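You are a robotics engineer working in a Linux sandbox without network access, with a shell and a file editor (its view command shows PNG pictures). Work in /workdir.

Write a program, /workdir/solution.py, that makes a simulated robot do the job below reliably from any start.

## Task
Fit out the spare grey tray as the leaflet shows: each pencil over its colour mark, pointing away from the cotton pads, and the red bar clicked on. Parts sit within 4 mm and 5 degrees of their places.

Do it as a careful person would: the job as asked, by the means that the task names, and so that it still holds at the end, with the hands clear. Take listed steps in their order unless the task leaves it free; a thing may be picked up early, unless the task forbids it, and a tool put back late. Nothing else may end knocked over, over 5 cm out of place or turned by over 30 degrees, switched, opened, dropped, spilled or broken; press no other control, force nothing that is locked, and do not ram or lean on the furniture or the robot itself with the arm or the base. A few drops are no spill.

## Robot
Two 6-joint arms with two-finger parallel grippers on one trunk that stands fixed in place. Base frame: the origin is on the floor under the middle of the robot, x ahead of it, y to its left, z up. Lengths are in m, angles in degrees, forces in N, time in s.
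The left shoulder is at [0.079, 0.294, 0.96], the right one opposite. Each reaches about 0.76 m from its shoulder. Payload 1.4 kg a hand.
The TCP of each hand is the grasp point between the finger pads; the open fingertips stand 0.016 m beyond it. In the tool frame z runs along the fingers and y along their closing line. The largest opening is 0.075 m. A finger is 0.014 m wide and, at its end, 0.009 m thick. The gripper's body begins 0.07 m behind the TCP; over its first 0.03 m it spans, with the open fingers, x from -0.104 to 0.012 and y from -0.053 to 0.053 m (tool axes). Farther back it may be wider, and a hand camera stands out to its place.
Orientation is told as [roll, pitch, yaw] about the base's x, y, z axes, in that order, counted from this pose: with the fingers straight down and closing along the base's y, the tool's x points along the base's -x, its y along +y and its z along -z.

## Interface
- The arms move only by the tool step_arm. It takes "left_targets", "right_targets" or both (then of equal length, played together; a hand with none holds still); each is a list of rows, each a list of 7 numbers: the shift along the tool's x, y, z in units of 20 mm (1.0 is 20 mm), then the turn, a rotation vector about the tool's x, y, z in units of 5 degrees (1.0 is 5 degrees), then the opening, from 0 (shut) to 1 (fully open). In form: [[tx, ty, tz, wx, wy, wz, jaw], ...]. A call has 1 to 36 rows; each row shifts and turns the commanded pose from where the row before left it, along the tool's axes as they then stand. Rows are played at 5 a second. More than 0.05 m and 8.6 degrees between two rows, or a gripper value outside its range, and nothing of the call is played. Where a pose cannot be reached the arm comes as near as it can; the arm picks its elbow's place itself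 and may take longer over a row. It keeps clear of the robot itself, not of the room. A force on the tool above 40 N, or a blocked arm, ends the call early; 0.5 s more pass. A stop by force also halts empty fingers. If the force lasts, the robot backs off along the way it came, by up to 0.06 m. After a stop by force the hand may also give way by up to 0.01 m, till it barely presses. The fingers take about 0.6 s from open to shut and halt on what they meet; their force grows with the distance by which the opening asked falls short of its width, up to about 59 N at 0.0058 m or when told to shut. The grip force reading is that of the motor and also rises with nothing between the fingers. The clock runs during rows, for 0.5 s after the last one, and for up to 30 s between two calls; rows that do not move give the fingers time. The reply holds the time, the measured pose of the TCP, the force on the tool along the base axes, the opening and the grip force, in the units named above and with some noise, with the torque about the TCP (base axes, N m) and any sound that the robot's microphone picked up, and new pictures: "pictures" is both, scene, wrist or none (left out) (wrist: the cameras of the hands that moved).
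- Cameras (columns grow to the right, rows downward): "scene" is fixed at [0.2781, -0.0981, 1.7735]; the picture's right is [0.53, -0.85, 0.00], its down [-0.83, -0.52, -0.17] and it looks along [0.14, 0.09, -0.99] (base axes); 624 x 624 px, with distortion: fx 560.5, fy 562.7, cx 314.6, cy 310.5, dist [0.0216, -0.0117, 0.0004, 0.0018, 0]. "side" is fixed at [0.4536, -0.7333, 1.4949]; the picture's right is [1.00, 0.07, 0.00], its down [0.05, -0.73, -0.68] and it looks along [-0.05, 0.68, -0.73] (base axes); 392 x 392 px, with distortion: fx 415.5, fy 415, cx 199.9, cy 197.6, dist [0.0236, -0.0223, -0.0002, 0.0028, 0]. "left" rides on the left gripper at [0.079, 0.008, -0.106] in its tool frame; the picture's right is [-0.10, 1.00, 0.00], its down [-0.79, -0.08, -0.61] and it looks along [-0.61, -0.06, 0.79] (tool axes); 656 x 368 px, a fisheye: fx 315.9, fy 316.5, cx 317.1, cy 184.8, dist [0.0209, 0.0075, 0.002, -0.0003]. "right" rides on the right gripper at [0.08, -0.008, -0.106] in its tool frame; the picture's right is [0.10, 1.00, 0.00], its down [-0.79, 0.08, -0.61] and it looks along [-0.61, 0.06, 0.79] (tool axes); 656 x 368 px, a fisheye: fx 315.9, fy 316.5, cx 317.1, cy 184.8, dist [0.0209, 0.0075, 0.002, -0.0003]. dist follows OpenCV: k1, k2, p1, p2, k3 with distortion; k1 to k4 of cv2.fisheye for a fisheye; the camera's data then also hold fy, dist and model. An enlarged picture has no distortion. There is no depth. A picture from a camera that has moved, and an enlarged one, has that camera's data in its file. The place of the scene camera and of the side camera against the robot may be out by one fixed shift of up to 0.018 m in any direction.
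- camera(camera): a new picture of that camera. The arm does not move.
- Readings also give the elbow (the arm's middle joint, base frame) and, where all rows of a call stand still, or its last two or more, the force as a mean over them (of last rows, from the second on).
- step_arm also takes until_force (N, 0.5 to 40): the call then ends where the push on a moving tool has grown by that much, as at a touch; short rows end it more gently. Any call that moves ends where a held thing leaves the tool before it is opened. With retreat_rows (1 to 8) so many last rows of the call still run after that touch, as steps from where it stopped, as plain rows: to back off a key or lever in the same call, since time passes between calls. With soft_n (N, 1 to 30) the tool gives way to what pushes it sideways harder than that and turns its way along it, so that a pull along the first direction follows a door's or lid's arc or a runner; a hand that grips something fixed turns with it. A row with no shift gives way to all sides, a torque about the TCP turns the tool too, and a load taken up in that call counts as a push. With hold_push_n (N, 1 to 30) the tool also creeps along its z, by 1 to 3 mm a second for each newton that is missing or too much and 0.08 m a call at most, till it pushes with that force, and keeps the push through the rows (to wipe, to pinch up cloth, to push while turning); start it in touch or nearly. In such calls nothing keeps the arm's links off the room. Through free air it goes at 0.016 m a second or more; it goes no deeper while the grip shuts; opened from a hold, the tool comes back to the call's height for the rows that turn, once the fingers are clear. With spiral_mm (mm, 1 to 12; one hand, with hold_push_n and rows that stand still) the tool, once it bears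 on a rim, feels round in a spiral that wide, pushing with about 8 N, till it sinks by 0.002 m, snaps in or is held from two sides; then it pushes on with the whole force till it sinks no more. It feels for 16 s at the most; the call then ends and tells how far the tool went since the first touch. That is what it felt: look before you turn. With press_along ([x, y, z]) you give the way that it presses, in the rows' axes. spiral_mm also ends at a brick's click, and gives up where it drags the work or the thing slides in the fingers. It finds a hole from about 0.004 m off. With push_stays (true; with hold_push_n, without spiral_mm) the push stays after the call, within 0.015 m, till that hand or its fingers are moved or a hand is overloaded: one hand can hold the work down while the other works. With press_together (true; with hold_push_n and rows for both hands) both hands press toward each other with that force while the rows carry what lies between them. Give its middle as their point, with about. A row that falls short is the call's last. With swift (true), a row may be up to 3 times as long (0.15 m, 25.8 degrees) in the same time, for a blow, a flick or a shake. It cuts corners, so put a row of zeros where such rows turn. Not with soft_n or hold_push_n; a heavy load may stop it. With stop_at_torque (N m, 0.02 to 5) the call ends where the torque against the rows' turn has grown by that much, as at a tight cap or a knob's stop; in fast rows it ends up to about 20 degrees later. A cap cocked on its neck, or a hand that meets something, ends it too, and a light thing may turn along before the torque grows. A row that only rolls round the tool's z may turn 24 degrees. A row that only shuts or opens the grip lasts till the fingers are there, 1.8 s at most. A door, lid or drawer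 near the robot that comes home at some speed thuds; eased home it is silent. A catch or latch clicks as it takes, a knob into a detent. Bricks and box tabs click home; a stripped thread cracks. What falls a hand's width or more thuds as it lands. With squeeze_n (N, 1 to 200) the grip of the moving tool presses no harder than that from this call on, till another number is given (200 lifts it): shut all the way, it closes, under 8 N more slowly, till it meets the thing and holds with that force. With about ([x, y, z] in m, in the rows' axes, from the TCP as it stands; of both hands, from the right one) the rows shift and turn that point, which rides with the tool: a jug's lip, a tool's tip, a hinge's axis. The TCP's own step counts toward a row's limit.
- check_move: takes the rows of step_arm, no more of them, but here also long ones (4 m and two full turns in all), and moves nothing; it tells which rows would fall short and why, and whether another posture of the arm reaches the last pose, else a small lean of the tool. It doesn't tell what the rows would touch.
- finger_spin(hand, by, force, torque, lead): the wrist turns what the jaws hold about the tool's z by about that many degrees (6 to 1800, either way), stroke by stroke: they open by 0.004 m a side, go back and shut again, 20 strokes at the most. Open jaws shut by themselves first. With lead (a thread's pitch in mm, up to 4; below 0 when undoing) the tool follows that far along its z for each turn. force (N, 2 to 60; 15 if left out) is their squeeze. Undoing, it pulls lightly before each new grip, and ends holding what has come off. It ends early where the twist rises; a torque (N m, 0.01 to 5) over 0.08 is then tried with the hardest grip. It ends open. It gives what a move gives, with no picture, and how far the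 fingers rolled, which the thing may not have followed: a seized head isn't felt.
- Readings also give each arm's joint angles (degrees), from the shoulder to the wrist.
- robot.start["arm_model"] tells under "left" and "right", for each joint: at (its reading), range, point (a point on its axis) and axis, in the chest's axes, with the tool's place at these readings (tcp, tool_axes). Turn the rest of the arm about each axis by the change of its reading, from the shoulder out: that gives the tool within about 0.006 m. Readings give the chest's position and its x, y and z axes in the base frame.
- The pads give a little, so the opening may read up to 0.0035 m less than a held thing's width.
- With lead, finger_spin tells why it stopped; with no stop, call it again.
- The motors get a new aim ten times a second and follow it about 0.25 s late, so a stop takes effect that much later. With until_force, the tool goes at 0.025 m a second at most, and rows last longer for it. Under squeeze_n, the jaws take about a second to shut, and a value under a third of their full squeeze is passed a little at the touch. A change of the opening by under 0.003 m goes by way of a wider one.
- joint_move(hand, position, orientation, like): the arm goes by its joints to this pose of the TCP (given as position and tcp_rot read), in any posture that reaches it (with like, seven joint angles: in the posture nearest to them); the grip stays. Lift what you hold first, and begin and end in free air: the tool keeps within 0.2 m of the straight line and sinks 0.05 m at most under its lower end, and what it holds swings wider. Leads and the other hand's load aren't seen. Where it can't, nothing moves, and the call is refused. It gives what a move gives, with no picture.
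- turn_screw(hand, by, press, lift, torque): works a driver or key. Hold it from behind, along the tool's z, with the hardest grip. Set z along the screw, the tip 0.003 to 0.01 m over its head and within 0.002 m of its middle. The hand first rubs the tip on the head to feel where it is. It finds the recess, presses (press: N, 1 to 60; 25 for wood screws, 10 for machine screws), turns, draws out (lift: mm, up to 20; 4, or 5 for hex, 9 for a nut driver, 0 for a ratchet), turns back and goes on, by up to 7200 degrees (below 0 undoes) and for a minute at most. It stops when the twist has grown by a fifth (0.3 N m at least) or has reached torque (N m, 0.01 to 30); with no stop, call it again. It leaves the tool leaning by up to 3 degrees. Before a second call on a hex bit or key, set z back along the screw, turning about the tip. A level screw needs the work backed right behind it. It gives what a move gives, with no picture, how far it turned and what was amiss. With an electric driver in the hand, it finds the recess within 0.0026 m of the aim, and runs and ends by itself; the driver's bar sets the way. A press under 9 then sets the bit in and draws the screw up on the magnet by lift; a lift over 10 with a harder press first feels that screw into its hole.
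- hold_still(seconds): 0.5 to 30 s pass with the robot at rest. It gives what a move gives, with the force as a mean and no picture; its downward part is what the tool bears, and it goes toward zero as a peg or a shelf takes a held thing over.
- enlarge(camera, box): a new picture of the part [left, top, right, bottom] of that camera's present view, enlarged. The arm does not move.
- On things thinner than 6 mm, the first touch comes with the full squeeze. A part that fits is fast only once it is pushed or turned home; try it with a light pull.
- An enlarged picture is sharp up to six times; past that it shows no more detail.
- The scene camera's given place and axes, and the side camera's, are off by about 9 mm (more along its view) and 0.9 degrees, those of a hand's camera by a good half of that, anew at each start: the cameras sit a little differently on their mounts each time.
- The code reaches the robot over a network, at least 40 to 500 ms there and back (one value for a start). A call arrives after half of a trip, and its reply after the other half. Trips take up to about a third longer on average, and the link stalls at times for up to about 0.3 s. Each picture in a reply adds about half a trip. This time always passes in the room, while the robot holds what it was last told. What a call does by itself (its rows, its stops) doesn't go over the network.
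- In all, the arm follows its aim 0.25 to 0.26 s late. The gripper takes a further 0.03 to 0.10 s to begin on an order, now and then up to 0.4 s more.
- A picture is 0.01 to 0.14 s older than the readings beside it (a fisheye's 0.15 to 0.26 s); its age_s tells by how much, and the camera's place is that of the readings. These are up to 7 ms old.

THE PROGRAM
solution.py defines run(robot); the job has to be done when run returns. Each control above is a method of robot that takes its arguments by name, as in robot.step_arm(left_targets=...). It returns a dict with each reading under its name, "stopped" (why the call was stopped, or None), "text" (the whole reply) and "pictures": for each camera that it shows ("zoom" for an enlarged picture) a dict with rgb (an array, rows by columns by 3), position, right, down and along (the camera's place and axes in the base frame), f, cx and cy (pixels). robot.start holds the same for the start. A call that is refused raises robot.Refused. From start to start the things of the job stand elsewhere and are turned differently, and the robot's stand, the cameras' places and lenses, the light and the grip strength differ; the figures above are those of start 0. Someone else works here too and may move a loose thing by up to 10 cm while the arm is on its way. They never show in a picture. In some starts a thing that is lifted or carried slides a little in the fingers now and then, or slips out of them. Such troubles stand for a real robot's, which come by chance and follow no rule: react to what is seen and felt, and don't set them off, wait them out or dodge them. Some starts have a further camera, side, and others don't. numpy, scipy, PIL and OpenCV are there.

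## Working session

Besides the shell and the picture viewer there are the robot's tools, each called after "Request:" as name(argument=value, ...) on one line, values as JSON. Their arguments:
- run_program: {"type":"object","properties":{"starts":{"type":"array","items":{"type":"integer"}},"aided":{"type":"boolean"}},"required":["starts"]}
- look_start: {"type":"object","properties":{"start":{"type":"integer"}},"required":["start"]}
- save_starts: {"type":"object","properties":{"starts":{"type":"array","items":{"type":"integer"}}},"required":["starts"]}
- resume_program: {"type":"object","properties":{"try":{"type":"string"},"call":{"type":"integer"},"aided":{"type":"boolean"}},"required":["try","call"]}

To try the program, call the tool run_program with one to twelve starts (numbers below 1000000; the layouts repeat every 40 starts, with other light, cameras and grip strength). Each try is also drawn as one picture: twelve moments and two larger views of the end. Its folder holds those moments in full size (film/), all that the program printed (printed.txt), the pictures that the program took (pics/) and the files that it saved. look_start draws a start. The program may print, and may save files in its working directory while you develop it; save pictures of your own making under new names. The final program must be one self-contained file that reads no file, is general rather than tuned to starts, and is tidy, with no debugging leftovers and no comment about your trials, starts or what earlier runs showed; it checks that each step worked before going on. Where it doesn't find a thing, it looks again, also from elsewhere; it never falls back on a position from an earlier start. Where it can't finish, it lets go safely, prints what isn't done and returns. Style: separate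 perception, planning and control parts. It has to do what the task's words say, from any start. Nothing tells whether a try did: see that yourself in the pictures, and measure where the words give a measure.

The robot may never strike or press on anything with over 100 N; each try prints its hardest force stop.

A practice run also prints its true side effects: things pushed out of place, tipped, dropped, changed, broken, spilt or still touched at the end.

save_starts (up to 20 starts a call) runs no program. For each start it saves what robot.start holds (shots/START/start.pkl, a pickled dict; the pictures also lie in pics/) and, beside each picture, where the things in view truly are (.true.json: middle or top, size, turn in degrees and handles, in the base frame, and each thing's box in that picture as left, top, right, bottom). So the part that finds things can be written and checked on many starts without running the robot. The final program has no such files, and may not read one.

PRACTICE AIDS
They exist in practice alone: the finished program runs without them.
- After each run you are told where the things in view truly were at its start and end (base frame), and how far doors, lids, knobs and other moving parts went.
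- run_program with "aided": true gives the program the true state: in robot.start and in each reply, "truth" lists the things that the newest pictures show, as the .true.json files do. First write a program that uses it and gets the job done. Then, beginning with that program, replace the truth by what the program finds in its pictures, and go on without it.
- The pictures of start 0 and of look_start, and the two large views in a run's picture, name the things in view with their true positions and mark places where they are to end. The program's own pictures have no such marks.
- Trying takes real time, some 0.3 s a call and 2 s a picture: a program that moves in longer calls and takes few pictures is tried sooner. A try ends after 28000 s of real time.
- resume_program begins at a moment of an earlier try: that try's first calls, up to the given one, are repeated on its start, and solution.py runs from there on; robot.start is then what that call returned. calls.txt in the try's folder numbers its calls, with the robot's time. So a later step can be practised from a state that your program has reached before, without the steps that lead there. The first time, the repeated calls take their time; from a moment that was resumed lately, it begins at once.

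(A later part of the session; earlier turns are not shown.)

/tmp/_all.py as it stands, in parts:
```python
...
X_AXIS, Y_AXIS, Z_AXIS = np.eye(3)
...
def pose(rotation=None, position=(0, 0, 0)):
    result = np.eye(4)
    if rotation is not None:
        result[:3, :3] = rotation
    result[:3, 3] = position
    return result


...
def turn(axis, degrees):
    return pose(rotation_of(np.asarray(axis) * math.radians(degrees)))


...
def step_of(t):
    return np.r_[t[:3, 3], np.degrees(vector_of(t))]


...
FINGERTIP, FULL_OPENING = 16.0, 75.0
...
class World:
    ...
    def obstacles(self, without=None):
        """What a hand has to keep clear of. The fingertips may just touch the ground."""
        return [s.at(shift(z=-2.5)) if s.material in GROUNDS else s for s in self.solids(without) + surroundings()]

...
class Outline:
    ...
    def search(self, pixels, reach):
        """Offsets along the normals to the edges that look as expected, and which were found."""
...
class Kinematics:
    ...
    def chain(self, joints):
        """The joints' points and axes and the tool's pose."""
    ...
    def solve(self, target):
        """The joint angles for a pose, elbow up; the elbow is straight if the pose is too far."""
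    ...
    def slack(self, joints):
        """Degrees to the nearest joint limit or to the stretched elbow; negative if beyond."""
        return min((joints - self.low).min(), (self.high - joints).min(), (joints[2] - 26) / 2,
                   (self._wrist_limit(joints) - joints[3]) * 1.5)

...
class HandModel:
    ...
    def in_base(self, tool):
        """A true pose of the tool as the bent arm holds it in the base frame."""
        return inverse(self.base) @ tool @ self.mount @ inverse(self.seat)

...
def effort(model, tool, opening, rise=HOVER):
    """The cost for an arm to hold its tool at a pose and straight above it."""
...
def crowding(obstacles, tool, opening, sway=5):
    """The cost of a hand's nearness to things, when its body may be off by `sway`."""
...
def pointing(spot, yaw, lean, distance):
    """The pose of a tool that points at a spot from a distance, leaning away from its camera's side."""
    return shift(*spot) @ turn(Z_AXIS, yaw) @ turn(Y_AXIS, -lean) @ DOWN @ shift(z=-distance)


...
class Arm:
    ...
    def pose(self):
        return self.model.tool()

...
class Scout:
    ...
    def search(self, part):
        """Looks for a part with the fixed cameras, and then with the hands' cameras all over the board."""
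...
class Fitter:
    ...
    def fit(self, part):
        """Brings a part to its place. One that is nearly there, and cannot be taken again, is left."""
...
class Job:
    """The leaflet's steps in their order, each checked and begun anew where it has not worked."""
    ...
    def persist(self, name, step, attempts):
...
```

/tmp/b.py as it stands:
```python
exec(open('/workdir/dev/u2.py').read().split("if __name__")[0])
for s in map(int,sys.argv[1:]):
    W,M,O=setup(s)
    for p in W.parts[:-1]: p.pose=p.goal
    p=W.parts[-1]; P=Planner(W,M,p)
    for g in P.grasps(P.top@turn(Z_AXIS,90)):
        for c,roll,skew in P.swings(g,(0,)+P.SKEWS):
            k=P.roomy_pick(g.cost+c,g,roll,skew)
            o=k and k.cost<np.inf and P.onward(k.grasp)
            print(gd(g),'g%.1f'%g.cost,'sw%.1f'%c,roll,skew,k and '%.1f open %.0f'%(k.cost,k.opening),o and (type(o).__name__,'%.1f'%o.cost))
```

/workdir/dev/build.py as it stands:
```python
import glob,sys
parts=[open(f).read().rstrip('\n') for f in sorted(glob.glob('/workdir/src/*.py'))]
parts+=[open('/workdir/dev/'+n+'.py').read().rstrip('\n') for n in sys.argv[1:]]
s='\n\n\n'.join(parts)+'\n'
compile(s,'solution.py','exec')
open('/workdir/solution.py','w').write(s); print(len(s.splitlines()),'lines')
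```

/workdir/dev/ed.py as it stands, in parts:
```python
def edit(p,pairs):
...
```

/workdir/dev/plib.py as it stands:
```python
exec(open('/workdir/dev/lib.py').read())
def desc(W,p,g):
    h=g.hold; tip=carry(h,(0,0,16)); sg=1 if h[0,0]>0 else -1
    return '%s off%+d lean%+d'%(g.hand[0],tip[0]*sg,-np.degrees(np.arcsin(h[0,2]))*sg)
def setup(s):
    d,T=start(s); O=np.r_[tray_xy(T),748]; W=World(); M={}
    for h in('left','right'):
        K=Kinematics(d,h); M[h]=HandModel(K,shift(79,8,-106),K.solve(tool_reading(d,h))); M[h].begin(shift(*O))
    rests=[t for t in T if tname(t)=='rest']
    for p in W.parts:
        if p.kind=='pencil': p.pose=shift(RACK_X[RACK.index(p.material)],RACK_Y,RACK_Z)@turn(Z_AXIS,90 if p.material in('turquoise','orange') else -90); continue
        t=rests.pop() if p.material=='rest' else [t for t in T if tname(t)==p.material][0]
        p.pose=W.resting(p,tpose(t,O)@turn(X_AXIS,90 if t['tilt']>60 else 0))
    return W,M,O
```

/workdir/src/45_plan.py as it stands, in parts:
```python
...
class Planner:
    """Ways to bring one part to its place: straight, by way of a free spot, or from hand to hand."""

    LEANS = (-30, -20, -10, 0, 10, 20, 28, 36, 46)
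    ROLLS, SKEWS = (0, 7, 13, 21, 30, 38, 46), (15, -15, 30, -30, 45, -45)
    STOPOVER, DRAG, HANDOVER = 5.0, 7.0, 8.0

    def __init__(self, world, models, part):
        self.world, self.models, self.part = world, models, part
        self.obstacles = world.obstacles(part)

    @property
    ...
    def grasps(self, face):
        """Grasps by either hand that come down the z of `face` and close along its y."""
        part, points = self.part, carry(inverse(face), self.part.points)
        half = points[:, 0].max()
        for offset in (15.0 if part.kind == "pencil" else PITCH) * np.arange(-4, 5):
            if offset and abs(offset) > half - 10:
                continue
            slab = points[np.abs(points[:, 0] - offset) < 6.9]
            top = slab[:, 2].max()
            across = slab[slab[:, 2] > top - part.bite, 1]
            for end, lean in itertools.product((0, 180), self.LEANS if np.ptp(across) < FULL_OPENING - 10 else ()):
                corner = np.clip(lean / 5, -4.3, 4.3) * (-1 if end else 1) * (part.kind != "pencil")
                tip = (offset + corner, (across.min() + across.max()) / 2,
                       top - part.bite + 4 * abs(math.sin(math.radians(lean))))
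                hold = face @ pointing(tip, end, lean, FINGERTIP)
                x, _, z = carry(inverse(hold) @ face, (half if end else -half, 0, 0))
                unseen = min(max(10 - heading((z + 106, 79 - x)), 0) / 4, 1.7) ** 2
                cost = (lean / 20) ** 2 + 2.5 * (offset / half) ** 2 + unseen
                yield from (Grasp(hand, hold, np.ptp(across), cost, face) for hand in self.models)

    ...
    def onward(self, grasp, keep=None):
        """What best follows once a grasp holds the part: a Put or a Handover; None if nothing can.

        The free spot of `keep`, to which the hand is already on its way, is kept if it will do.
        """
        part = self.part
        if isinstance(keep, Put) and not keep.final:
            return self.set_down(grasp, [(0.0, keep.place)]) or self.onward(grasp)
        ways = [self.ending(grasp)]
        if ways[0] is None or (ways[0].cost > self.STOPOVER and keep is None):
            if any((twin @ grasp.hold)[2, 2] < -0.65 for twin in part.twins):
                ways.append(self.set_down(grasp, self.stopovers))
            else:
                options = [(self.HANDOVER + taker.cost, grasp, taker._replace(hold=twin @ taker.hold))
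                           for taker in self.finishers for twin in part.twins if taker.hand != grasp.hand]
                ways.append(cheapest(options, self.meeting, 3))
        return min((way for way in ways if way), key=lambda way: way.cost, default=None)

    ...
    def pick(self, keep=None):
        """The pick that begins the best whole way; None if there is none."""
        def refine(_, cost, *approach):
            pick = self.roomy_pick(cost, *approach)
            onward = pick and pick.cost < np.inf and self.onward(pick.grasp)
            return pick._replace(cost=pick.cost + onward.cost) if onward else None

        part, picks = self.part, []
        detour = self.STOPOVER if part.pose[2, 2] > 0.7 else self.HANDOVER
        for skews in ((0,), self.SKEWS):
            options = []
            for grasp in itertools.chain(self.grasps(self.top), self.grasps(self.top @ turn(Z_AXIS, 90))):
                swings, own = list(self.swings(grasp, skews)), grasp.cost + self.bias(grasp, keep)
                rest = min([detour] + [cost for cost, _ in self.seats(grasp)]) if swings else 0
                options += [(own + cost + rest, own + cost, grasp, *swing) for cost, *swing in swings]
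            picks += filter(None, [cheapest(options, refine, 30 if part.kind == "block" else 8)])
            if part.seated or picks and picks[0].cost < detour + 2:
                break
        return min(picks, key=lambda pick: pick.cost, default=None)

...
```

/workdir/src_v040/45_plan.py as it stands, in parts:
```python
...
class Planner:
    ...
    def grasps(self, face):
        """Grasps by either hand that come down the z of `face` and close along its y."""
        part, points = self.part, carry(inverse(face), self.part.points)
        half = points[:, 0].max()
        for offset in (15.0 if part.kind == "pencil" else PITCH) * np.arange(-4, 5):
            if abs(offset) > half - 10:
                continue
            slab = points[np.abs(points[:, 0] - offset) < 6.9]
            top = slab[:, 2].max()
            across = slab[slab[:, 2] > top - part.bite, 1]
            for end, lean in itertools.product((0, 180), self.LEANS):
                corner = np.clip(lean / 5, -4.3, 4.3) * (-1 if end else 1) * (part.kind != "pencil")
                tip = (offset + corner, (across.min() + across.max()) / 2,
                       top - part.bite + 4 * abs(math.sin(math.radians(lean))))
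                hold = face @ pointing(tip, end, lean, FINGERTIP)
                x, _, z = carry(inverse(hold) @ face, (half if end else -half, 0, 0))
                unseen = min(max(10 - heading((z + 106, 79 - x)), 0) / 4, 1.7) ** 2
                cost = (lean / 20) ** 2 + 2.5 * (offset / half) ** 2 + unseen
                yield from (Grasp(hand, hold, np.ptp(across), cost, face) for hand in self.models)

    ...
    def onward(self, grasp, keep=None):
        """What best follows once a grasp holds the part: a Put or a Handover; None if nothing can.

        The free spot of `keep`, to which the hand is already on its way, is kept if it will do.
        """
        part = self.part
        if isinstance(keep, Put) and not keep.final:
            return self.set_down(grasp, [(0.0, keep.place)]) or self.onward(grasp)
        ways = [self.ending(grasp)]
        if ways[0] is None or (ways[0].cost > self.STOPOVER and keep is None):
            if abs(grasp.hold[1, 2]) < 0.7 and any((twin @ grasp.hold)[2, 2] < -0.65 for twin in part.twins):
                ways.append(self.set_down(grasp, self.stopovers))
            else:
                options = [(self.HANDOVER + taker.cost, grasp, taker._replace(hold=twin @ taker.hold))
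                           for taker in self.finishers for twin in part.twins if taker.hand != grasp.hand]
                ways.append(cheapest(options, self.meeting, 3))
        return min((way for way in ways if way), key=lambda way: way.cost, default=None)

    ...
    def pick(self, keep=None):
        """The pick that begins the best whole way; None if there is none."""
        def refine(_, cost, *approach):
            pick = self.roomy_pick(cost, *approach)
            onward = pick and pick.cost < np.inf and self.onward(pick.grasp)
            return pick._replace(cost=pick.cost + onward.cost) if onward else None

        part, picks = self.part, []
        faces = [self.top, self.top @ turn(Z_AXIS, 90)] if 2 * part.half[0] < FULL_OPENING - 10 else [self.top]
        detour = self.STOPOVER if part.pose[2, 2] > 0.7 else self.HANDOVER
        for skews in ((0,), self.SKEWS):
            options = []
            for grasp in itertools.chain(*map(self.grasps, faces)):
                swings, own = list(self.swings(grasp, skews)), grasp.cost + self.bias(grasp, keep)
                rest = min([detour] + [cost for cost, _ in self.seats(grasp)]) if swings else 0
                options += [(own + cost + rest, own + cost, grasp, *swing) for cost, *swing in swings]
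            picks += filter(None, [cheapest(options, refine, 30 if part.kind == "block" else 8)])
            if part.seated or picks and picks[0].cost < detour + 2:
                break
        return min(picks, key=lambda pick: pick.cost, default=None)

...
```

```bash
cd /workdir && sed -i 's/LEANS = (-30, -20, -10, 0, 10, 20, 28, 36, 46)/LEANS = (-44, -37, -30, -20, -10, 0, 10, 20, 28, 36, 46)/' src/45_plan.py && python /tmp/b.py 10; K=bar python dev/u2.py 10; sed -n 1,110p src/40_kinematics.py
```

```text
r46: g5.3 sw31.1 13 0 inf open 66 False
r46: g5.3 sw4.8 21 0 inf open 67 False
10 [406. -45.] re(288,7,3|101)r46:15r21k-30w8z6 6s
# ======================================================================
# Planning: arm kinematics, and the error between readings and the true hand
# ======================================================================

JOINTS = [0, 1, 3, 4, 5, 6]
DOWN = pose(np.diag([-1.0, 1, -1]))


def tool_reading(reply, hand):
    rotation = Rotation.from_euler("xyz", reply[hand + "_tcp_rot"], degrees=True).as_matrix()
    return pose(rotation, np.array(reply[hand + "_position"]) * 1000) @ DOWN


class Kinematics:
    """An arm in the base frame: a turning shoulder, three pitch joints, a swing and a roll."""

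    ZERO = np.array([0.0, 0, 90, 0, 90, 0])

    def __init__(self, start, hand):
        model = start["arm_model"][hand]
        chest = shift(*np.array(start["chest position"]) * 1000)
        self.low, self.high = np.array(model["range"])[JOINTS].T
        self.points = carry(chest, np.array(model["point"])[JOINTS] * 1000)
        self.axes = unit(np.array(model["axis"])[JOINTS])
        self.tool = chest @ pose(np.array(model["tool_axes"]).T, np.array(model["tcp"]) * 1000)
        self.points, axes, tool = self.chain(2 * self.ZERO - np.array(model["at"])[JOINTS])
        self.points[:, 1] = self.points[0, 1]
        self.axes, self.tool = np.round(axes), pose(np.round(tool[:3, :3]), tool[:3, 3])
        self.tool[1, 3] = self.points[0, 1]
        self.wrist = np.array([self.points[4, 0], self.points[0, 1], self.points[5, 2]])
        self.points[3, 2] = self.wrist[2]

    def chain(self, joints):
        """The joints' points and axes and the tool's pose."""
        t, points, axes = np.eye(4), [], []
        for point, axis, angle in zip(self.points, self.axes, np.radians(joints - self.ZERO)):
            points.append(carry(t, point))
            axes.append(t[:3, :3] @ axis)
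            rotation = rotation_of(axis * angle)
            t = t @ pose(rotation, point - rotation @ point)
        return np.array(points), np.array(axes), t @ self.tool

    def forward(self, joints):
        return self.chain(joints)[2]

    def solve(self, target):
        """The joint angles for a pose, elbow up; the elbow is straight if the pose is too far."""
        wrist = carry(target @ inverse(self.tool), self.wrist) - self.points[0]
        azimuth = heading(wrist)
        rotation = turn(Z_AXIS, -azimuth)[:3, :3] @ target[:3, :3] @ self.tool[:3, :3].T
        swing = math.asin(np.clip(rotation[1, 0], -1, 1))
        pitch = math.atan2(-rotation[2, 0], rotation[0, 0])
        roll = math.atan2(-rotation[1, 2], rotation[1, 1])
        shoulder, upper, fore = np.diff(self.points[:4], axis=0)
        link = self.wrist[0] - self.points[3, 0]
        out = math.hypot(*wrist[:2]) - shoulder[0] - link * math.cos(pitch)
        up = wrist[2] - shoulder[2] + link * math.sin(pitch)
        a, b = np.linalg.norm(upper), np.linalg.norm(fore)
        cosine = np.clip((out * out + up * up - a * a - b * b) / (2 * a * b), -1, 1)
        bend = math.acos(cosine)
        lean = math.atan2(out, up) - math.atan2(b * math.sin(bend), a + b * cosine)
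        second = lean - math.atan2(upper[0], upper[2])
        third = lean + bend - math.atan2(fore[0], fore[2]) - second
        angles = np.degrees([0, second, third, pitch - second - third,
                             swing * self.axes[4, 2], roll * self.axes[5, 0]])
        angles[0] = azimuth * self.axes[0, 2]
        return self.ZERO + wrap(angles)

    @staticmethod
    def _wrist_limit(joints):
        """The wrist bends the less far, the straighter the elbow is."""
        return 67.5 + 0.22 * joints[2]

    def slack(self, joints):
        """Degrees to the nearest joint limit or to the stretched elbow; negative if beyond."""
        return min((joints - self.low).min(), (self.high - joints).min(), (joints[2] - 26) / 2,
                   (self._wrist_limit(joints) - joints[3]) * 1.5)

    def within_limits(self, joints):
        joints = np.clip(joints, self.low + 0.5, self.high - 0.5)
        joints[2] = max(joints[2], 24)
        joints[3] = min(joints[3], self._wrist_limit(joints) + 1)
        return joints

    def jacobian(self, joints):
        """Small tool motions (tool frame) per degree of each joint."""
        points, axes, tool = self.chain(joints)
        return np.vstack([tool[:3, :3].T @ np.cross(axes, tool[:3, 3] - points).T * math.radians(1),
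                          tool[:3, :3].T @ axes.T])

    def loads(self, joints):
        """The torques (N m) of the arm's own weight on its joints."""
        points, axes, tool = self.chain(joints)
        centres = np.array([(points[1] + points[2]) / 2, (points[2] + points[3]) / 2, points[4],
                            carry(tool, (-40, 0, -110))])
        weights = 0.0098 * np.array([1.3, 1.0, 0.5, 0.9]) * (np.arange(6)[:, None] < [2, 3, 4, 6])
        levers = weights @ centres - weights.sum(1)[:, None] * points
        return levers[:, 0] * axes[:, 1] - levers[:, 1] * axes[:, 0]


class HandModel:
    """Where a hand truly is in the board's frame: a Kalman filter over the arm's errors.

    The rows of the state are the error of the arm's stand and of the camera's seat, and for each
    joint its offset, its give under load, its backlash, and a rest that fades as the arm moves.
    `lens` is the camera's given pose on the tool, `mount` its pose as found from the fingers.
    """

    SPREAD = np.array([[25, 25, 15, 1.2, 1.2, 1.5], [5, 5, 5, 0.8, 0.8, 0.8], [1.5] * 6,
                       [0.1, 0.2, 0.3, 0.6, 1.0, 1.0], [0.4] * 6, [0.15] * 6])
```

```bash
cd /workdir && cat > /tmp/c.py <<'EOF'
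exec(open('/workdir/dev/u2.py').read().split("if __name__")[0])
W,M,O=setup(10); p=W.parts[-1]; m=M['right']; print(step_of(p.pose))
for yaw in (11,22):
  for lean in (28,36,40,46,52):
    for spin in (0,90,-90):
        t=pointing((288,7,7),yaw,lean,16)@turn(Z_AXIS,spin); j=m.kinematics.solve(m.in_base(t)); print(yaw,lean,spin,j.round(),'%.1f'%m.kinematics.slack(j),effort(m,t,50,12.),crowding(W.obstacles(p),t,30))
print(m.kinematics.low,m.kinematics.high)
EOF
python /tmp/c.py; grep -A25 "===== red bar" runs/040_start90/out.txt | cut -c1-170 | head -32
```

```text
[288.    7.    3.4   0.    0.  -79. ]
11 28 0 [23. 86. 14. 53. 96. 11.] -6.1 inf 0.0
11 28 90 [20. 88. 14. 51. 94. 98.] -6.1 inf 0.0
11 28 -90 [ 28.  88.  14.  52.  98. -75.] -6.1 inf 0.0
11 36 0 [24. 87. 14. 44. 97. 10.] -6.1 inf 0.0
11 36 90 [20. 81. 32. 31. 95. 98.] 3.1 4.596047166538734 0.18876795429361018
11 36 -90 [ 29.  90.  14.  42. 100. -76.] -6.1 inf 0.18876795429361018
11 40 0 [24. 88. 14. 39. 98. 10.] -6.1 inf 0.0006958184421294074
11 40 90 [20. 75. 46. 19. 96. 97.] 10.1 0.5386270512457234 0.5715404229308476
11 40 -90 [ 29.  91.  14.  37. 101. -76.] -6.1 inf 0.5715404229308476
11 46 0 [ 24.  86.  21.  28. 100.   9.] -2.5 inf 1.1399712071462829
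11 46 90 [21. 71. 59.  4. 97. 97.] 16.4 0.0 inf
11 46 -90 [ 29.  78.  43.  14. 103. -77.] 8.7 0.9107413106391569 inf
11 52 0 [ 25.  75.  47.   7. 101.   9.] 10.5 0.46975556048329203 inf
11 52 90 [21. 70. 67. -9. 98. 96.] 20.6 0.0 inf
11 52 -90 [ 30.  75.  55.  -1. 105. -78.] 14.4 0.04147170864597109 inf
22 28 0 [22. 86. 14. 52. 90.  0.] -6.1 inf 0.0
22 28 90 [18. 88. 14. 51. 88. 87.] -6.1 inf 0.0
22 28 -90 [ 27.  88.  14.  51.  92. -86.] -6.1 inf 0.0
22 36 0 [22. 87. 14. 43. 90.  0.] -6.1 inf 0.0
22 36 90 [18. 90. 14. 41. 88. 87.] -6.1 inf 0.18876795429361018
22 36 -90 [ 27.  90.  14.  41.  93. -86.] -6.1 inf 0.18876795429361018
22 40 0 [23. 88. 14. 38. 90.  0.] -6.1 inf 0.0006958184421294074
22 40 90 [18. 78. 40. 22. 88. 87.] 7.1 1.5925208958718773 0.5715404229308476
22 40 -90 [ 27.  79.  39.  22.  93. -86.] 6.6 1.821173602252233 0.5715404229308476
22 46 0 [23. 82. 28. 23. 90.  0.] 1.1 31.893233844489878 0.8764721819881082
22 46 90 [18. 73. 55.  6. 87. 87.] 14.3 0.04393141736655991 inf
22 46 -90 [ 27.  73.  54.   7.  94. -86.] 14.0 0.05985220855588412 inf
22 52 0 [23. 74. 50.  4. 90.  0.] 11.8 0.2767639045496831 inf
22 52 90 [18. 71. 64. -7. 87. 87.] 18.9 0.0 inf
22 52 -90 [ 27.  72.  63.  -7.  94. -87.] 18.7 0.0 inf
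[-148.  -88.    2.  -88.    2. -118.] [173. 118. 175.  88. 178. 118.]
[381 989] ===== red bar r1677 (403.2 -45.4 741.9) (396.5 -43.0 747.6)
[381 989]   plan 10.1 r tip(15.5 0.0 4.4) z(0.0 0.0 -10.0) w8.0 open 29 swing (-38.0 0.0 0.0)
[383 1007]  look r 0.80 246  (-0.8 -1.1 -1.0) open 75.0
[383 1007]   track red bar sh 0.97 n 75 g 0.76 d (-0.3 -1.5 -0.2 -0.1 0.2 -0.1)   
[383 1007]   plan 10.3 r tip(15.5 0.0 4.4) z(0.0 0.0 -10.0) w8.0 open 29 swing (-38.0 -0.0 0.0)
[384 1021]    jaw 28.9 -> 31.1 0.0 (-0.3 -0.2 -0.7)
[386 1025]    creep (-0.3 0.5 -1.7 -0.0 0.0 0.1) F (-6.2 -2.4 1.3)
[387 1026]    creep (0.2 0.9 2.0 -0.0 0.0 0.0) F (2.5 -0.1 -0.5)
[388 1027]    creep (1.5 1.1 2.5 0.1 -0.3 -0.0) F (4.0 1.3 -1.4)
[389 1028]    creep (0.6 0.7 1.1 0.2 -0.2 0.1) F (5.9 2.2 -1.0)
[390 1031]    jaw 0.0 -> 0.2 46.4 (3.1 1.8 4.3)
[390 1031] PRINT red bar: the fingers have not shut on it
[390 1031]   free_hands
[391 1032]    jaw 5.2 -> 6.0 0.1 (0.4 0.3 0.2)
[392 1034]    creep (1.0 -0.8 1.6 0.1 -0.1 -0.1) F (5.8 1.0 -1.2)
[394 1038]   SEARCH red bar
[403 1047] survey scene (428.4 -29.5 732.8 0.6 -0.3 -0.2)
[403 1047]   located red bar (300.0 10.7 3.4 -0.7 -0.9 100.7) False
[406 1066]  look r 0.92 155  (1.1 -0.3 1.5) open 74.6
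[408 1070]  look r 0.93 268  (0.8 -0.9 1.0) open 74.6
[408 1070]   track red bar sh 0.74 n 52 g 0.78 d (-0.4 -0.7 -0.1 -0.2 0.0 0.3)   
[408 1070]   STUDY red bar True (302.2 11.0 3.9 6.3 7.3 100.7) 
[408 1070] ===== review
[410 1078]  look r 0.91 1080  (0.4 -0.1 -0.0) open 74.6
[410 1078]   in_place pink pencil sh 1.00 n 59 g 0.79 d (0.8 0.6 0.0 0.1 0.1 -0.1)   
[410 1078]   in_place purple pencil sh 0.93 n 53 g 0.55 d (-1.7 0.1 0.0 0.0 0.0 0.0)   
--
[412 1087] ===== red bar r1843 (403.2 -45.4 741.9) (396.7 -43.1 747.7)
[412 1087]   plan None
[412 1087] PRINT red bar: no hand can take it where it lies
[412 1087]   free_hands
[412 1087]   SEARCH red bar
```

```bash
cd /workdir && sed -i 's/LEANS = (-44, -37, -30, -20/LEANS = (-30, -20/' src/45_plan.py && export OMP_NUM_THREADS=1 OPENBLAS_NUM_THREADS=1 && time (K=bar python dev/u2.py $(seq 0 14) > /tmp/a.txt & K=bar python dev/u2.py $(seq 15 29) > /tmp/b.txt; wait); cat /tmp/a.txt /tmp/b.txt
```

```text
0 [356. -95.] re(247,22,9|5)r27:3w8z5 1s
1 [406. -45.] re(251,-152,9|135)r27:4r-13w8z5 1s
2 [256. -95.] re(169,-36,11|172)r19:3r-13w8z5 1s
3 [306.  55.] re(251,-75,9|171)r10:7r13k-30w8z4 10s
4 [306.  55.] re(263,-97,7|99)r0:3r-13w8z3 2s
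5 [356. -95.] re(235,-115,9|31)r19:2w8z5 1s
6 [306. -95.] re(-96,-308,7|80)r19:5r21w8z5 3s
7 [ 256. -145.] re(186,-140,10|177)r10:4w8z4 1s
8 [256.   5.] re(160,-285,9|69)r19:2w8z5 1s
9 [356.   5.] re(141,-263,10|80)r10:1w8z4 1s
10 [406. -45.] re(288,7,3|101)r46:15r21k-30w8z6 7s
11 [406.  55.] re(210,-159,11|90)r0:4r21w8z3 1s
12 [356. -45.] re(127,-220,11|92)r10:1w8z4 1s
13 [306. -95.] re(261,-135,8|8)r10:7w14z-8Sr0:2w8z3 9s
14 [256. -45.] re(285,-108,-2|89)r0:17r-7w9z-1H 45s
15 [406. -95.] re(186,-210,10|1)r19:2w8z5 1s
16 [406.   5.] re(123,6,11|112)l19:2w8z5 2s
17 [306. -95.] re(263,-92,3|89)r0:2r7w8z3 1s
18 [356. -45.] re(200,-213,11|46)r10:1w8z4 1s
19 [306. -95.] re(168,28,11|176)r0:2w8z3 1s
20 [356. -95.] re(173,-90,11|0)r10:1w8z4 1s
21 [306. -45.] re(270,-45,7|50)r0:7r-21k30w8z3 12s
22 [306.  55.] re(89,-275,11|174)r0:2w8z3 1s
23 [406. -45.] re(220,-164,9|2)r27:3w8z5 1s
24 [406. -45.] re(77,-321,7|14)r10:1w8z4 1s
25 [406. -95.] re(211,-151,10|26)r19:2r7w8z5 1s
26 [406. -95.] re(173,-90,11|0)r19:2w8z5 1s
27 [406.  55.] re(160,-47,11|153)l27:3w8z5 1s
28 [406.  55.] re(163,-105,11|20)r19:2w8z5 1s
29 [406. -45.] re(135,-111,11|104)r10:1w8z4 1s
real	1m35.947s
user	2m9.911s
sys	0m0.897s
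```

```bash
cd /workdir && cat > /tmp/e3.py <<'EOF'
exec(open('dev/ed.py').read())
edit('src/45_plan.py',[
('if offset and abs(offset) > half - 10:','if abs(offset) > half - 10:'),
('self.LEANS if np.ptp(across) < FULL_OPENING - 10 else ()):','self.LEANS):'),
('''        detour = self.STOPOVER if''','''        faces = [self.top, self.top @ turn(Z_AXIS, 90)] if 2 * part.half[0] < FULL_OPENING - 10 else [self.top]
        detour = self.STOPOVER if'''),
('itertools.chain(self.grasps(self.top), self.grasps(self.top @ turn(Z_AXIS, 90)))','itertools.chain(*map(self.grasps, faces))'),
('            if any((twin @ grasp.hold)[2, 2] < -0.65 for twin in part.twins):','            if abs(grasp.hold[1, 2]) < 0.7 and any((twin @ grasp.hold)[2, 2] < -0.65 for twin in part.twins):')])
EOF
python /tmp/e3.py; diff src/45_plan.py src_v040/45_plan.py | head -80
cat > dev/err4.py <<'EOF'
# subset job: only what lies far away
def close(J):
    P=J.world.parts; bar=P[-1]
    if bar.tried and bar.pose is None: J.scout.search(bar)
    if not hasattr(J,'far'): J.far=[p for p in P[1:3] if p.pose is None or p.pose[0,3]>255 or p.pose[0,3]<-90][:1]
    for p in J.far:
        if not p.fitted: J.persist(p.name,functools.partial(J.fitter.fit,p),6)
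    J.fitter.fit(bar)
Job.close=close
EOF
python dev/build.py dbg err4
```

```text
9c9
< Drag = namedtuple("Drag", "cost grasp tool shifts")
---
> Drag = namedtuple("Drag", "cost grasp tool shifts end")
59,60c59,60
< def crowding(obstacles, tool, opening, sway=5):
<     """The cost of a hand's nearness to things, when its body may be off by `sway`."""
---
> def crowding(obstacles, tool, opening):
>     """The cost of a hand's nearness to things."""
62c62
<     room = np.r_[clearance(obstacles, carry(tool, fingers)), (clearance(obstacles, carry(tool, body)) - sway) / 3]
---
>     room = np.r_[clearance(obstacles, carry(tool, fingers)), (clearance(obstacles, carry(tool, body)) - 5) / 3]
183c183
<         ease, steepest = {"pencil": (25, 46), "block": (11, 30), "wall": (14, 38), "bar": (14, 21)}[part.kind]
---
>         ease, steepest = {"pencil": (25, 46), "block": (11, 30)}.get(part.kind, (14, 38))
445c445
<         """The best way to draw the part, under the shut fingertips, toward where it can be picked; else None."""
---
>         """The best way to draw the part, under the shut fingertips, to where it can be picked; else None."""
454,462c454,457
<             model, tool, worst, ends = self.models[grasp.hand], part.pose @ grasp.hold, 0.0, []
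<             for k in [*range(0, len(shifts) - 1, 3), len(shifts) - 1]:
<                 there = shift(*shifts[k]) @ tool
<                 worst = max(worst, effort(model, there, 0) + crowding(self.obstacles, there, 0, sway=20))
<                 if worst == np.inf:
<                     break
<                 ends += [(max(cost + worst + (len(shifts) - 1 - k) / 5, least), k + 1)] * (k > 0)
<             cost, count = min(ends, default=(np.inf, 0))
<             return Drag(cost, grasp, tool, shifts[:count])
---
>             tools = [shift(*step) @ part.pose @ grasp.hold for step in shifts[::-3]] + [part.pose @ grasp.hold]
>             cost += max(effort(self.models[grasp.hand], tool, 0) + crowding(self.obstacles, tool, 0) for tool in tools)
>             end = self.world.resting(part, shift(*shifts[-1]) @ levelled(part.pose))
>             return Drag(max(cost, least), grasp, tools[-1], shifts, end)
464c459
<         return cheapest(options, refine, 40)
---
>         return cheapest(options, refine, 8)
475,476c470,471
<         if drag and pick:
<             lying, part.pose = part.pose, self.world.resting(part, shift(*drag.shifts[-1]) @ levelled(part.pose))
---
>         if drag:
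>             lying, part.pose = part.pose, drag.end
480c475
<         return pick or drag
---
>         return pick
2831 lines
```

Request:
run_program(starts=[130,105,13,61,170,145])

```text
start 130: the program ran to its end; ended at 218 s after 90 calls; force stops 0; side effects: none; picture: runs/041_start130/film.png
truly, at the start (base frame, m): tray divider middle [0.581, 0.075, 0.761], turned -90.0 degrees; pencil rest middle [0.574, -0.168, 0.757], turned 75.0 degrees; pencil rest middle [0.587, -0.263, 0.757], turned -32.0 degrees; carmine studio pencil middle [0.472, 0.23, 0.767], turned -90.0 degrees; tangerine studio pencil middle [0.586, 0.23, 0.767], turned 90.0 degrees; lemon studio pencil middle [0.358, 0.23, 0.767], turned -90.0 degrees; leaf studio pencil middle [0.548, 0.23, 0.767], turned -90.0 degrees; turquoise studio pencil middle [0.434, 0.23, 0.767], turned 90.0 degrees; cobalt studio pencil middle [0.624, 0.23, 0.767], turned -90.0 degrees; plum studio pencil middle [0.396, 0.23, 0.767], turned -90.0 degrees; blush studio pencil middle [0.51, 0.23, 0.767], turned -90.0 degrees; banded cotton pad bundle middle [0.346, -0.288, 0.76], turned -145.0 degrees; pink block eraser middle [0.5, -0.389, 0.747], turned 110.0 degrees; green block eraser middle [0.417, -0.416, 0.747], turned 84.0 degrees; clip bar middle [0.694, -0.038, 0.751], turned -169.0 degrees; spare grey tray middle [0.406, -0.045, 0.763], turned -90.0 degrees
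truly, at the end (base frame, m): tray divider middle [0.662, 0.12, 0.761], turned -86.0 degrees; pencil rest middle [0.673, -0.123, 0.757], turned 79.0 degrees; pencil rest middle [0.693, -0.217, 0.757], turned -27.0 degrees; carmine studio pencil middle [0.543, 0.266, 0.767], turned -86.0 degrees; tangerine studio pencil middle [0.656, 0.275, 0.767], turned 94.0 degrees; lemon studio pencil middle [0.429, 0.258, 0.767], turned -86.0 degrees; leaf studio pencil middle [0.618, 0.272, 0.767], turned -86.0 degrees; turquoise studio pencil middle [0.505, 0.263, 0.767], turned 94.0 degrees; cobalt studio pencil middle [0.694, 0.277, 0.767], turned -86.0 degrees; plum studio pencil middle [0.467, 0.261, 0.767], turned -86.0 degrees; blush studio pencil middle [0.581, 0.269, 0.767], turned -86.0 degrees; banded cotton pad bundle middle [0.454, -0.259, 0.76], turned -141.0 degrees; pink block eraser middle [0.5, -0.389, 0.747], turned 110.0 degrees; green block eraser middle [0.417, -0.416, 0.747], turned 84.0 degrees; clip bar middle [0.5, -0.068, 0.782], turned 94.0 degrees

start 105: the program ran to its end; ended at 600 s after 168 calls; force stops 0; side effects: none; picture: runs/041_start105/film.png
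truly, at the start (base frame, m): tray divider middle [0.581, 0.025, 0.761], turned -90.0 degrees; pencil rest middle [0.682, 0.157, 0.743], turned -17.0 degrees; pencil rest middle [0.699, -0.091, 0.749], turned -179.0 degrees; carmine studio pencil middle [0.472, 0.18, 0.767], turned -90.0 degrees; tangerine studio pencil middle [0.586, 0.18, 0.767], turned 90.0 degrees; lemon studio pencil middle [0.358, 0.18, 0.767], turned -90.0 degrees; leaf studio pencil middle [0.548, 0.18, 0.767], turned -90.0 degrees; turquoise studio pencil middle [0.434, 0.18, 0.767], turned 90.0 degrees; cobalt studio pencil middle [0.624, 0.18, 0.767], turned -90.0 degrees; plum studio pencil middle [0.396, 0.18, 0.767], turned -90.0 degrees; blush studio pencil middle [0.51, 0.18, 0.767], turned -90.0 degrees; banded cotton pad bundle middle [0.386, -0.298, 0.76], turned 175.0 degrees; pink block eraser middle [0.436, -0.369, 0.755], turned -157.0 degrees; green block eraser middle [0.587, -0.365, 0.755], turned 55.0 degrees; clip bar middle [0.617, -0.246, 0.758], turned 116.0 degrees; spare grey tray middle [0.406, -0.095, 0.763], turned -90.0 degrees
truly, at the end (base frame, m): tray divider middle [0.581, 0.025, 0.761], turned -90.0 degrees; pencil rest middle [0.406, -0.1, 0.761], turned -90.0 degrees; pencil rest middle [0.699, -0.091, 0.749], turned -179.0 degrees; carmine studio pencil middle [0.472, 0.18, 0.767], turned -90.0 degrees; tangerine studio pencil middle [0.586, 0.18, 0.767], turned 90.0 degrees; lemon studio pencil middle [0.358, 0.18, 0.767], turned -90.0 degrees; leaf studio pencil middle [0.548, 0.18, 0.767], turned -90.0 degrees; turquoise studio pencil middle [0.434, 0.18, 0.767], turned 90.0 degrees; cobalt studio pencil middle [0.624, 0.18, 0.767], turned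 -90.0 degrees; plum studio pencil middle [0.396, 0.18, 0.767], turned -90.0 degrees; blush studio pencil middle [0.51, 0.18, 0.767], turned -90.0 degrees; banded cotton pad bundle middle [0.386, -0.298, 0.76], turned 175.0 degrees; pink block eraser middle [0.436, -0.369, 0.755], turned -157.0 degrees; green block eraser middle [0.587, -0.365, 0.755], turned 55.0 degrees; clip bar middle [0.407, -0.15, 0.782], turned 90.0 degrees

start 13: the program ran to its end; ended at 769 s after 187 calls; force stops 0; side effects: none; picture: runs/041_start13/film.png
truly, at the start (base frame, m): tray divider middle [0.481, 0.025, 0.761], turned -90.0 degrees; pencil rest middle [0.599, -0.016, 0.749], turned -6.0 degrees; pencil rest middle [0.194, -0.058, 0.749], turned -177.0 degrees; carmine studio pencil middle [0.372, 0.18, 0.767], turned -90.0 degrees; tangerine studio pencil middle [0.486, 0.18, 0.767], turned 90.0 degrees; lemon studio pencil middle [0.258, 0.18, 0.767], turned -90.0 degrees; leaf studio pencil middle [0.448, 0.18, 0.767], turned -90.0 degrees; turquoise studio pencil middle [0.334, 0.18, 0.767], turned 90.0 degrees; cobalt studio pencil middle [0.524, 0.18, 0.767], turned -90.0 degrees; plum studio pencil middle [0.296, 0.18, 0.767], turned -90.0 degrees; blush studio pencil middle [0.41, 0.18, 0.767], turned -90.0 degrees; banded cotton pad bundle middle [0.461, -0.339, 0.76], turned 153.0 degrees; pink block eraser middle [0.426, -0.237, 0.755], turned 57.0 degrees; green block eraser middle [0.524, -0.169, 0.755], turned -140.0 degrees; clip bar middle [0.567, -0.23, 0.756], turned 98.0 degrees; spare grey tray middle [0.306, -0.095, 0.763], turned -90.0 degrees
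truly, at the end (base frame, m): tray divider middle [0.475, 0.025, 0.761], turned -90.0 degrees; pencil rest middle [0.599, -0.016, 0.749], turned -6.0 degrees; pencil rest middle [0.194, -0.058, 0.749], turned -177.0 degrees; carmine studio pencil middle [0.366, 0.18, 0.767], turned -90.0 degrees; tangerine studio pencil middle [0.48, 0.18, 0.767], turned 90.0 degrees; lemon studio pencil middle [0.252, 0.179, 0.767], turned -90.0 degrees; leaf studio pencil middle [0.442, 0.18, 0.767], turned -90.0 degrees; turquoise studio pencil middle [0.328, 0.179, 0.767], turned 90.0 degrees; cobalt studio pencil middle [0.518, 0.18, 0.767], turned -90.0 degrees; plum studio pencil middle [0.29, 0.179, 0.767], turned -90.0 degrees; blush studio pencil middle [0.404, 0.18, 0.767], turned -90.0 degrees; banded cotton pad bundle middle [0.457, -0.339, 0.76], turned 153.0 degrees; pink block eraser middle [0.421, -0.237, 0.755], turned 57.0 degrees; green block eraser middle [0.519, -0.169, 0.755], turned -140.0 degrees; clip bar middle [0.563, -0.23, 0.756], turned 99.0 degrees

start 61: the program ran to its end; ended at 415 s after 129 calls; force stops 0; side effects: none; picture: runs/041_start61/film.png
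truly, at the start (base frame, m): tray divider middle [0.481, 0.075, 0.761], turned -90.0 degrees; pencil rest middle [0.58, 0.004, 0.755], turned -103.0 degrees; pencil rest middle [0.588, 0.185, 0.743], turned -13.0 degrees; carmine studio pencil middle [0.372, 0.23, 0.767], turned -90.0 degrees; tangerine studio pencil middle [0.486, 0.23, 0.767], turned 90.0 degrees; lemon studio pencil middle [0.258, 0.23, 0.767], turned -90.0 degrees; leaf studio pencil middle [0.448, 0.23, 0.767], turned -90.0 degrees; turquoise studio pencil middle [0.334, 0.23, 0.767], turned 90.0 degrees; cobalt studio pencil middle [0.524, 0.23, 0.767], turned -90.0 degrees; plum studio pencil middle [0.296, 0.23, 0.767], turned -90.0 degrees; blush studio pencil middle [0.41, 0.23, 0.767], turned -90.0 degrees; banded cotton pad bundle middle [0.281, -0.285, 0.76], turned -86.0 degrees; pink block eraser middle [0.447, -0.396, 0.747], turned -99.0 degrees; green block eraser middle [0.276, -0.4, 0.747], turned 106.0 degrees; clip bar middle [0.576, -0.09, 0.756], turned -40.0 degrees; pencil project board middle [0.391, -0.01, 0.754], turned -90.0 degrees
truly, at the end (base frame, m): tray divider middle [0.481, 0.075, 0.761], turned -90.0 degrees; pencil rest middle [0.58, 0.004, 0.755], turned -103.0 degrees; pencil rest middle [0.306, -0.051, 0.761], turned 90.0 degrees; carmine studio pencil middle [0.372, 0.23, 0.767], turned -90.0 degrees; tangerine studio pencil middle [0.486, 0.23, 0.767], turned 90.0 degrees; lemon studio pencil middle [0.258, 0.23, 0.767], turned -90.0 degrees; leaf studio pencil middle [0.448, 0.23, 0.767], turned -90.0 degrees; turquoise studio pencil middle [0.334, 0.23, 0.767], turned 90.0 degrees; cobalt studio pencil middle [0.524, 0.23, 0.767], turned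 -90.0 degrees; plum studio pencil middle [0.296, 0.23, 0.767], turned -90.0 degrees; blush studio pencil middle [0.41, 0.23, 0.767], turned -90.0 degrees; banded cotton pad bundle middle [0.281, -0.285, 0.76], turned -86.0 degrees; pink block eraser middle [0.447, -0.396, 0.747], turned -99.0 degrees; green block eraser middle [0.276, -0.4, 0.747], turned 106.0 degrees; clip bar middle [0.306, -0.101, 0.782], turned 90.0 degrees

start 170: the program ran to its end; ended at 164 s after 61 calls; force stops 0; side effects: none; picture: runs/041_start170/film.png
truly, at the start (base frame, m): tray divider middle [0.581, 0.075, 0.761], turned -90.0 degrees; pencil rest middle [0.574, -0.168, 0.757], turned 75.0 degrees; pencil rest middle [0.587, -0.263, 0.757], turned -32.0 degrees; carmine studio pencil middle [0.472, 0.23, 0.767], turned -90.0 degrees; tangerine studio pencil middle [0.586, 0.23, 0.767], turned 90.0 degrees; lemon studio pencil middle [0.358, 0.23, 0.767], turned -90.0 degrees; leaf studio pencil middle [0.548, 0.23, 0.767], turned -90.0 degrees; turquoise studio pencil middle [0.434, 0.23, 0.767], turned 90.0 degrees; cobalt studio pencil middle [0.624, 0.23, 0.767], turned -90.0 degrees; plum studio pencil middle [0.396, 0.23, 0.767], turned -90.0 degrees; blush studio pencil middle [0.51, 0.23, 0.767], turned -90.0 degrees; banded cotton pad bundle middle [0.346, -0.288, 0.76], turned -145.0 degrees; pink block eraser middle [0.5, -0.389, 0.747], turned 110.0 degrees; green block eraser middle [0.417, -0.416, 0.747], turned 84.0 degrees; clip bar middle [0.694, -0.038, 0.751], turned -169.0 degrees; spare grey tray middle [0.406, -0.045, 0.763], turned -90.0 degrees
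truly, at the end (base frame, m): tray divider middle [0.601, 0.085, 0.761], turned -89.0 degrees; pencil rest middle [0.597, -0.158, 0.757], turned 76.0 degrees; pencil rest middle [0.611, -0.253, 0.757], turned -31.0 degrees; carmine studio pencil middle [0.49, 0.239, 0.767], turned -89.0 degrees; tangerine studio pencil middle [0.604, 0.24, 0.767], turned 91.0 degrees; lemon studio pencil middle [0.376, 0.237, 0.767], turned -89.0 degrees; leaf studio pencil middle [0.566, 0.24, 0.767], turned -89.0 degrees; turquoise studio pencil middle [0.452, 0.238, 0.767], turned 91.0 degrees; cobalt studio pencil middle [0.642, 0.241, 0.767], turned -89.0 degrees; plum studio pencil middle [0.414, 0.238, 0.767], turned -89.0 degrees; blush studio pencil middle [0.528, 0.239, 0.767], turned -89.0 degrees; banded cotton pad bundle middle [0.371, -0.281, 0.76], turned -144.0 degrees; pink block eraser middle [0.5, -0.389, 0.747], turned 110.0 degrees; green block eraser middle [0.417, -0.416, 0.747], turned 84.0 degrees; clip bar middle [0.429, -0.091, 0.782], turned 90.0 degrees

start 145: the program ran to its end; ended at 438 s after 125 calls; force stops 0; side effects: none; picture: runs/041_start145/film.png
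truly, at the start (base frame, m): tray divider middle [0.581, 0.025, 0.761], turned -90.0 degrees; pencil rest middle [0.682, 0.157, 0.743], turned -17.0 degrees; pencil rest middle [0.699, -0.091, 0.749], turned -179.0 degrees; carmine studio pencil middle [0.472, 0.18, 0.767], turned -90.0 degrees; tangerine studio pencil middle [0.586, 0.18, 0.767], turned 90.0 degrees; lemon studio pencil middle [0.358, 0.18, 0.767], turned -90.0 degrees; leaf studio pencil middle [0.548, 0.18, 0.767], turned -90.0 degrees; turquoise studio pencil middle [0.434, 0.18, 0.767], turned 90.0 degrees; cobalt studio pencil middle [0.624, 0.18, 0.767], turned -90.0 degrees; plum studio pencil middle [0.396, 0.18, 0.767], turned -90.0 degrees; blush studio pencil middle [0.51, 0.18, 0.767], turned -90.0 degrees; banded cotton pad bundle middle [0.386, -0.298, 0.76], turned 175.0 degrees; pink block eraser middle [0.436, -0.369, 0.755], turned -157.0 degrees; green block eraser middle [0.587, -0.365, 0.755], turned 55.0 degrees; clip bar middle [0.617, -0.246, 0.758], turned 116.0 degrees; spare grey tray middle [0.406, -0.095, 0.763], turned -90.0 degrees
truly, at the end (base frame, m): tray divider middle [0.581, 0.025, 0.761], turned -90.0 degrees; pencil rest middle [0.713, 0.191, 0.743], turned -12.0 degrees; pencil rest middle [0.699, -0.091, 0.749], turned -179.0 degrees; carmine studio pencil middle [0.472, 0.18, 0.767], turned -90.0 degrees; tangerine studio pencil middle [0.586, 0.18, 0.767], turned 90.0 degrees; lemon studio pencil middle [0.358, 0.18, 0.767], turned -90.0 degrees; leaf studio pencil middle [0.548, 0.18, 0.767], turned -90.0 degrees; turquoise studio pencil middle [0.434, 0.18, 0.767], turned 90.0 degrees; cobalt studio pencil middle [0.624, 0.18, 0.767], turned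 -90.0 degrees; plum studio pencil middle [0.396, 0.18, 0.767], turned -90.0 degrees; blush studio pencil middle [0.51, 0.18, 0.767], turned -90.0 degrees; banded cotton pad bundle middle [0.386, -0.298, 0.76], turned 175.0 degrees; pink block eraser middle [0.436, -0.369, 0.755], turned -157.0 degrees; green block eraser middle [0.587, -0.365, 0.755], turned 55.0 degrees; clip bar middle [0.617, -0.246, 0.758], turned 116.0 degrees
```

```bash
cd /workdir; for s in 130 170; do echo "### $s"; awk '/=====/{f=1} f' runs/041_start$s/out.txt | cut -c1-160 | head -32; done
```

```text
### 130
[35 99] ===== red bar r137 (401.1 -48.1 745.7) (397.4 -43.7 743.0)
[35 99]   plan 13.2 r tip(4.3 0.0 8.6) z(7.2 0.0 -6.9) w8.0 open 36 swing (-20.5 5.5 -29.7)
[37 110]  look r 0.87 218  (-1.3 -7.9 -1.5) open 75.0
[37 110]   track red bar sh 0.65 n 37 g 0.78 d (1.1 -0.1 -0.2 -0.2 0.3 -0.6)   
[37 110]   plan 13.0 r tip(4.3 0.0 7.4) z(7.2 0.0 -6.9) w8.0 open 36 swing (-20.5 5.5 -29.7)
[38 120]    jaw 36.2 -> 36.1 0.0 (0.1 -0.1 0.0)
[40 123]    creep (-0.9 -1.9 -1.1 -0.2 0.1 0.1) F (-3.6 -0.4 0.9)
[41 124]    creep (-0.5 -1.5 -1.5 0.1 0.2 -0.2) F (-0.3 -0.3 0.5)
[42 126]    creep (-0.7 0.0 -0.3 -0.1 0.1 0.1) F (2.7 0.8 -1.5)
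[43 128]    jaw 0.0 -> 7.3 24.2 (4.9 1.6 4.3)
[44 129]    creep (-0.3 -0.1 -1.9 -0.1 0.1 0.1) F (1.7 0.9 -0.7)
[47 136]  look r 0.79 419  (-2.1 -0.7 -3.1) open 7.2
[47 136]   in_hand red bar sh 1.00 n 43 g 0.79 d (0.5 -0.3 -0.9 0.1 -0.9 1.3)   
[47 136]   lower (0.0 0.0 2.0 0.0 0.0 0.0)
[49 140]    creep (1.3 1.1 4.0 0.3 -0.4 -0.0) F (-1.4 -0.9 4.0)
[50 141]    creep (1.4 1.2 3.4 0.4 -0.5 -0.0) F (-0.5 0.8 1.3)
[51 142]    creep (0.8 0.5 1.8 0.2 -0.3 -0.0) F (0.2 0.1 0.3)
[52 143]    creep (0.8 0.5 1.8 0.2 -0.3 -0.0) F (-0.7 -0.6 1.8)
[53 146]     push (418.9 -88.5 798.5) (6.6 -52.9 -8.9) (-9.9 -2.8 16.8)
[54 147]    press 20 (18.7 5.1 -12.9 0.8 -5.5 -1.2) (21.7 -49.0 24.6 1.1 -5.8 -1.2) ''
[56 150]  look r 0.75 339  MULTI (-20.3 -5.2 -0.1) open 7.2
[56 150]   in_hand red bar sh 1.00 n 38 g 0.73 d (0.7 -0.1 -0.2 -0.1 -0.9 -0.2)   
[56 150]   lower (0.0 0.0 2.0 0.0 0.0 0.0)
[58 155]    creep (0.7 -1.2 -0.8 -0.2 0.3 -0.2) F (-0.3 -0.5 0.6)
[59 158]     push (450.8 -77.2 796.6) (9.4 -55.3 -10.4) (-7.5 -3.8 16.7)
[60 159]    press 27 (31.9 11.8 -12.6 2.2 -9.6 -1.2) (36.1 -43.7 22.7 2.0 -9.3 -1.4) ''
[62 163]  look r 0.73 299  MULTI (-32.9 -11.4 0.3) open 7.2
[62 163]   in_hand red bar sh 0.96 n 47 g 0.72 d (5.0 0.0 0.3 -0.0 0.6 -0.4)   
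[62 163]   lower (2.5 0.0 2.0 0.0 0.0 0.0)
[64 168]    creep (2.4 0.9 4.6 0.4 -0.4 -0.1) F (0.4 -0.5 2.4)
[65 170]    creep (2.2 0.7 3.0 0.4 -0.4 -0.1) F (-0.4 0.4 2.9)
[66 171]    creep (2.3 1.1 3.4 0.3 -0.5 0.0) F (0.6 -0.2 1.9)
### 170
[35 95] ===== red bar r141 (409.2 -44.1 749.5) (395.1 -41.0 742.5)
[35 95]   plan 12.7 r tip(4.3 0.0 7.4) z(7.2 0.0 -6.9) w8.0 open 36 swing (-20.5 5.5 -29.7)
[37 106]  look r 0.88 248  (-3.3 -6.3 -2.6) open 75.0
[37 106]   track red bar sh 0.68 n 43 g 0.75 d (1.6 -1.9 0.1 -0.3 0.3 -0.1)   
[37 106]   plan 13.8 r tip(4.3 0.0 8.6) z(7.2 0.0 -6.9) w8.0 open 36 swing (-20.5 5.5 -29.7)
[38 116]    jaw 36.2 -> 36.1 0.1 (-0.4 -0.1 -0.7)
[40 119]    creep (0.6 0.4 -0.5 0.1 -0.0 0.0) F (-5.2 -1.2 0.7)
[41 122]    jaw 0.0 -> 7.0 25.0 (4.5 1.1 6.4)
[42 123]    creep (-2.1 -0.9 -5.2 -0.2 0.6 -0.0) F (1.7 0.8 -2.0)
[45 130]  look r 0.76 432  (-1.8 -0.7 -1.9) open 6.7
[45 130]   in_hand red bar sh 0.93 n 43 g 0.76 d (0.5 -0.1 0.1 0.0 -0.2 0.4)   
[45 130]   lower (0.0 0.0 2.0 0.0 0.0 0.0)
[47 133]    creep (-0.7 -0.6 1.4 -0.2 0.2 -0.1) F (-2.7 -0.5 3.7)
[48 136] EXTRA [('heard', 'snap')]
[48 136]     push (418.5 -86.5 806.5) (7.4 -54.2 -8.9) (-7.6 -3.9 15.5)
[49 138]     push (418.5 -86.5 807.6) (7.4 -54.2 -8.9) (-2.7 -1.0 7.5)
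[50 139]    jaw 15.0 -> 15.0 0.4 (-12.3 -1.3 -10.4)
[51 140]    press 20 (8.2 7.5 -16.0 1.6 -2.5 0.1) (8.4 -47.5 20.8 1.4 -2.3 0.1) 'snap'
[52 141]    jaw 15.0 -> 15.0 0.0 (-0.2 -0.1 -0.0)
[53 143]    creep (0.3 0.7 0.4 0.1 -0.2 -0.0) F (-0.8 0.1 -0.8)
[55 146]   SEEN red bar True (0.0 0.0 0.0 0.0 0.0 0.0) 
[55 146] ===== review
[57 150]  look r 0.89 635  MULTI (-22.5 -9.2 0.3) open 75.2
[59 156]  look r 0.83 486  (0.6 1.0 1.7) open 75.2
[59 156]   free_hands
[61 164] PRINT Not done: divider, first pencil rest, second pencil rest, pink pencil, purple pencil, blue pencil, turquoise pencil, green pencil, yellow pencil,
[61 164] END r238
```

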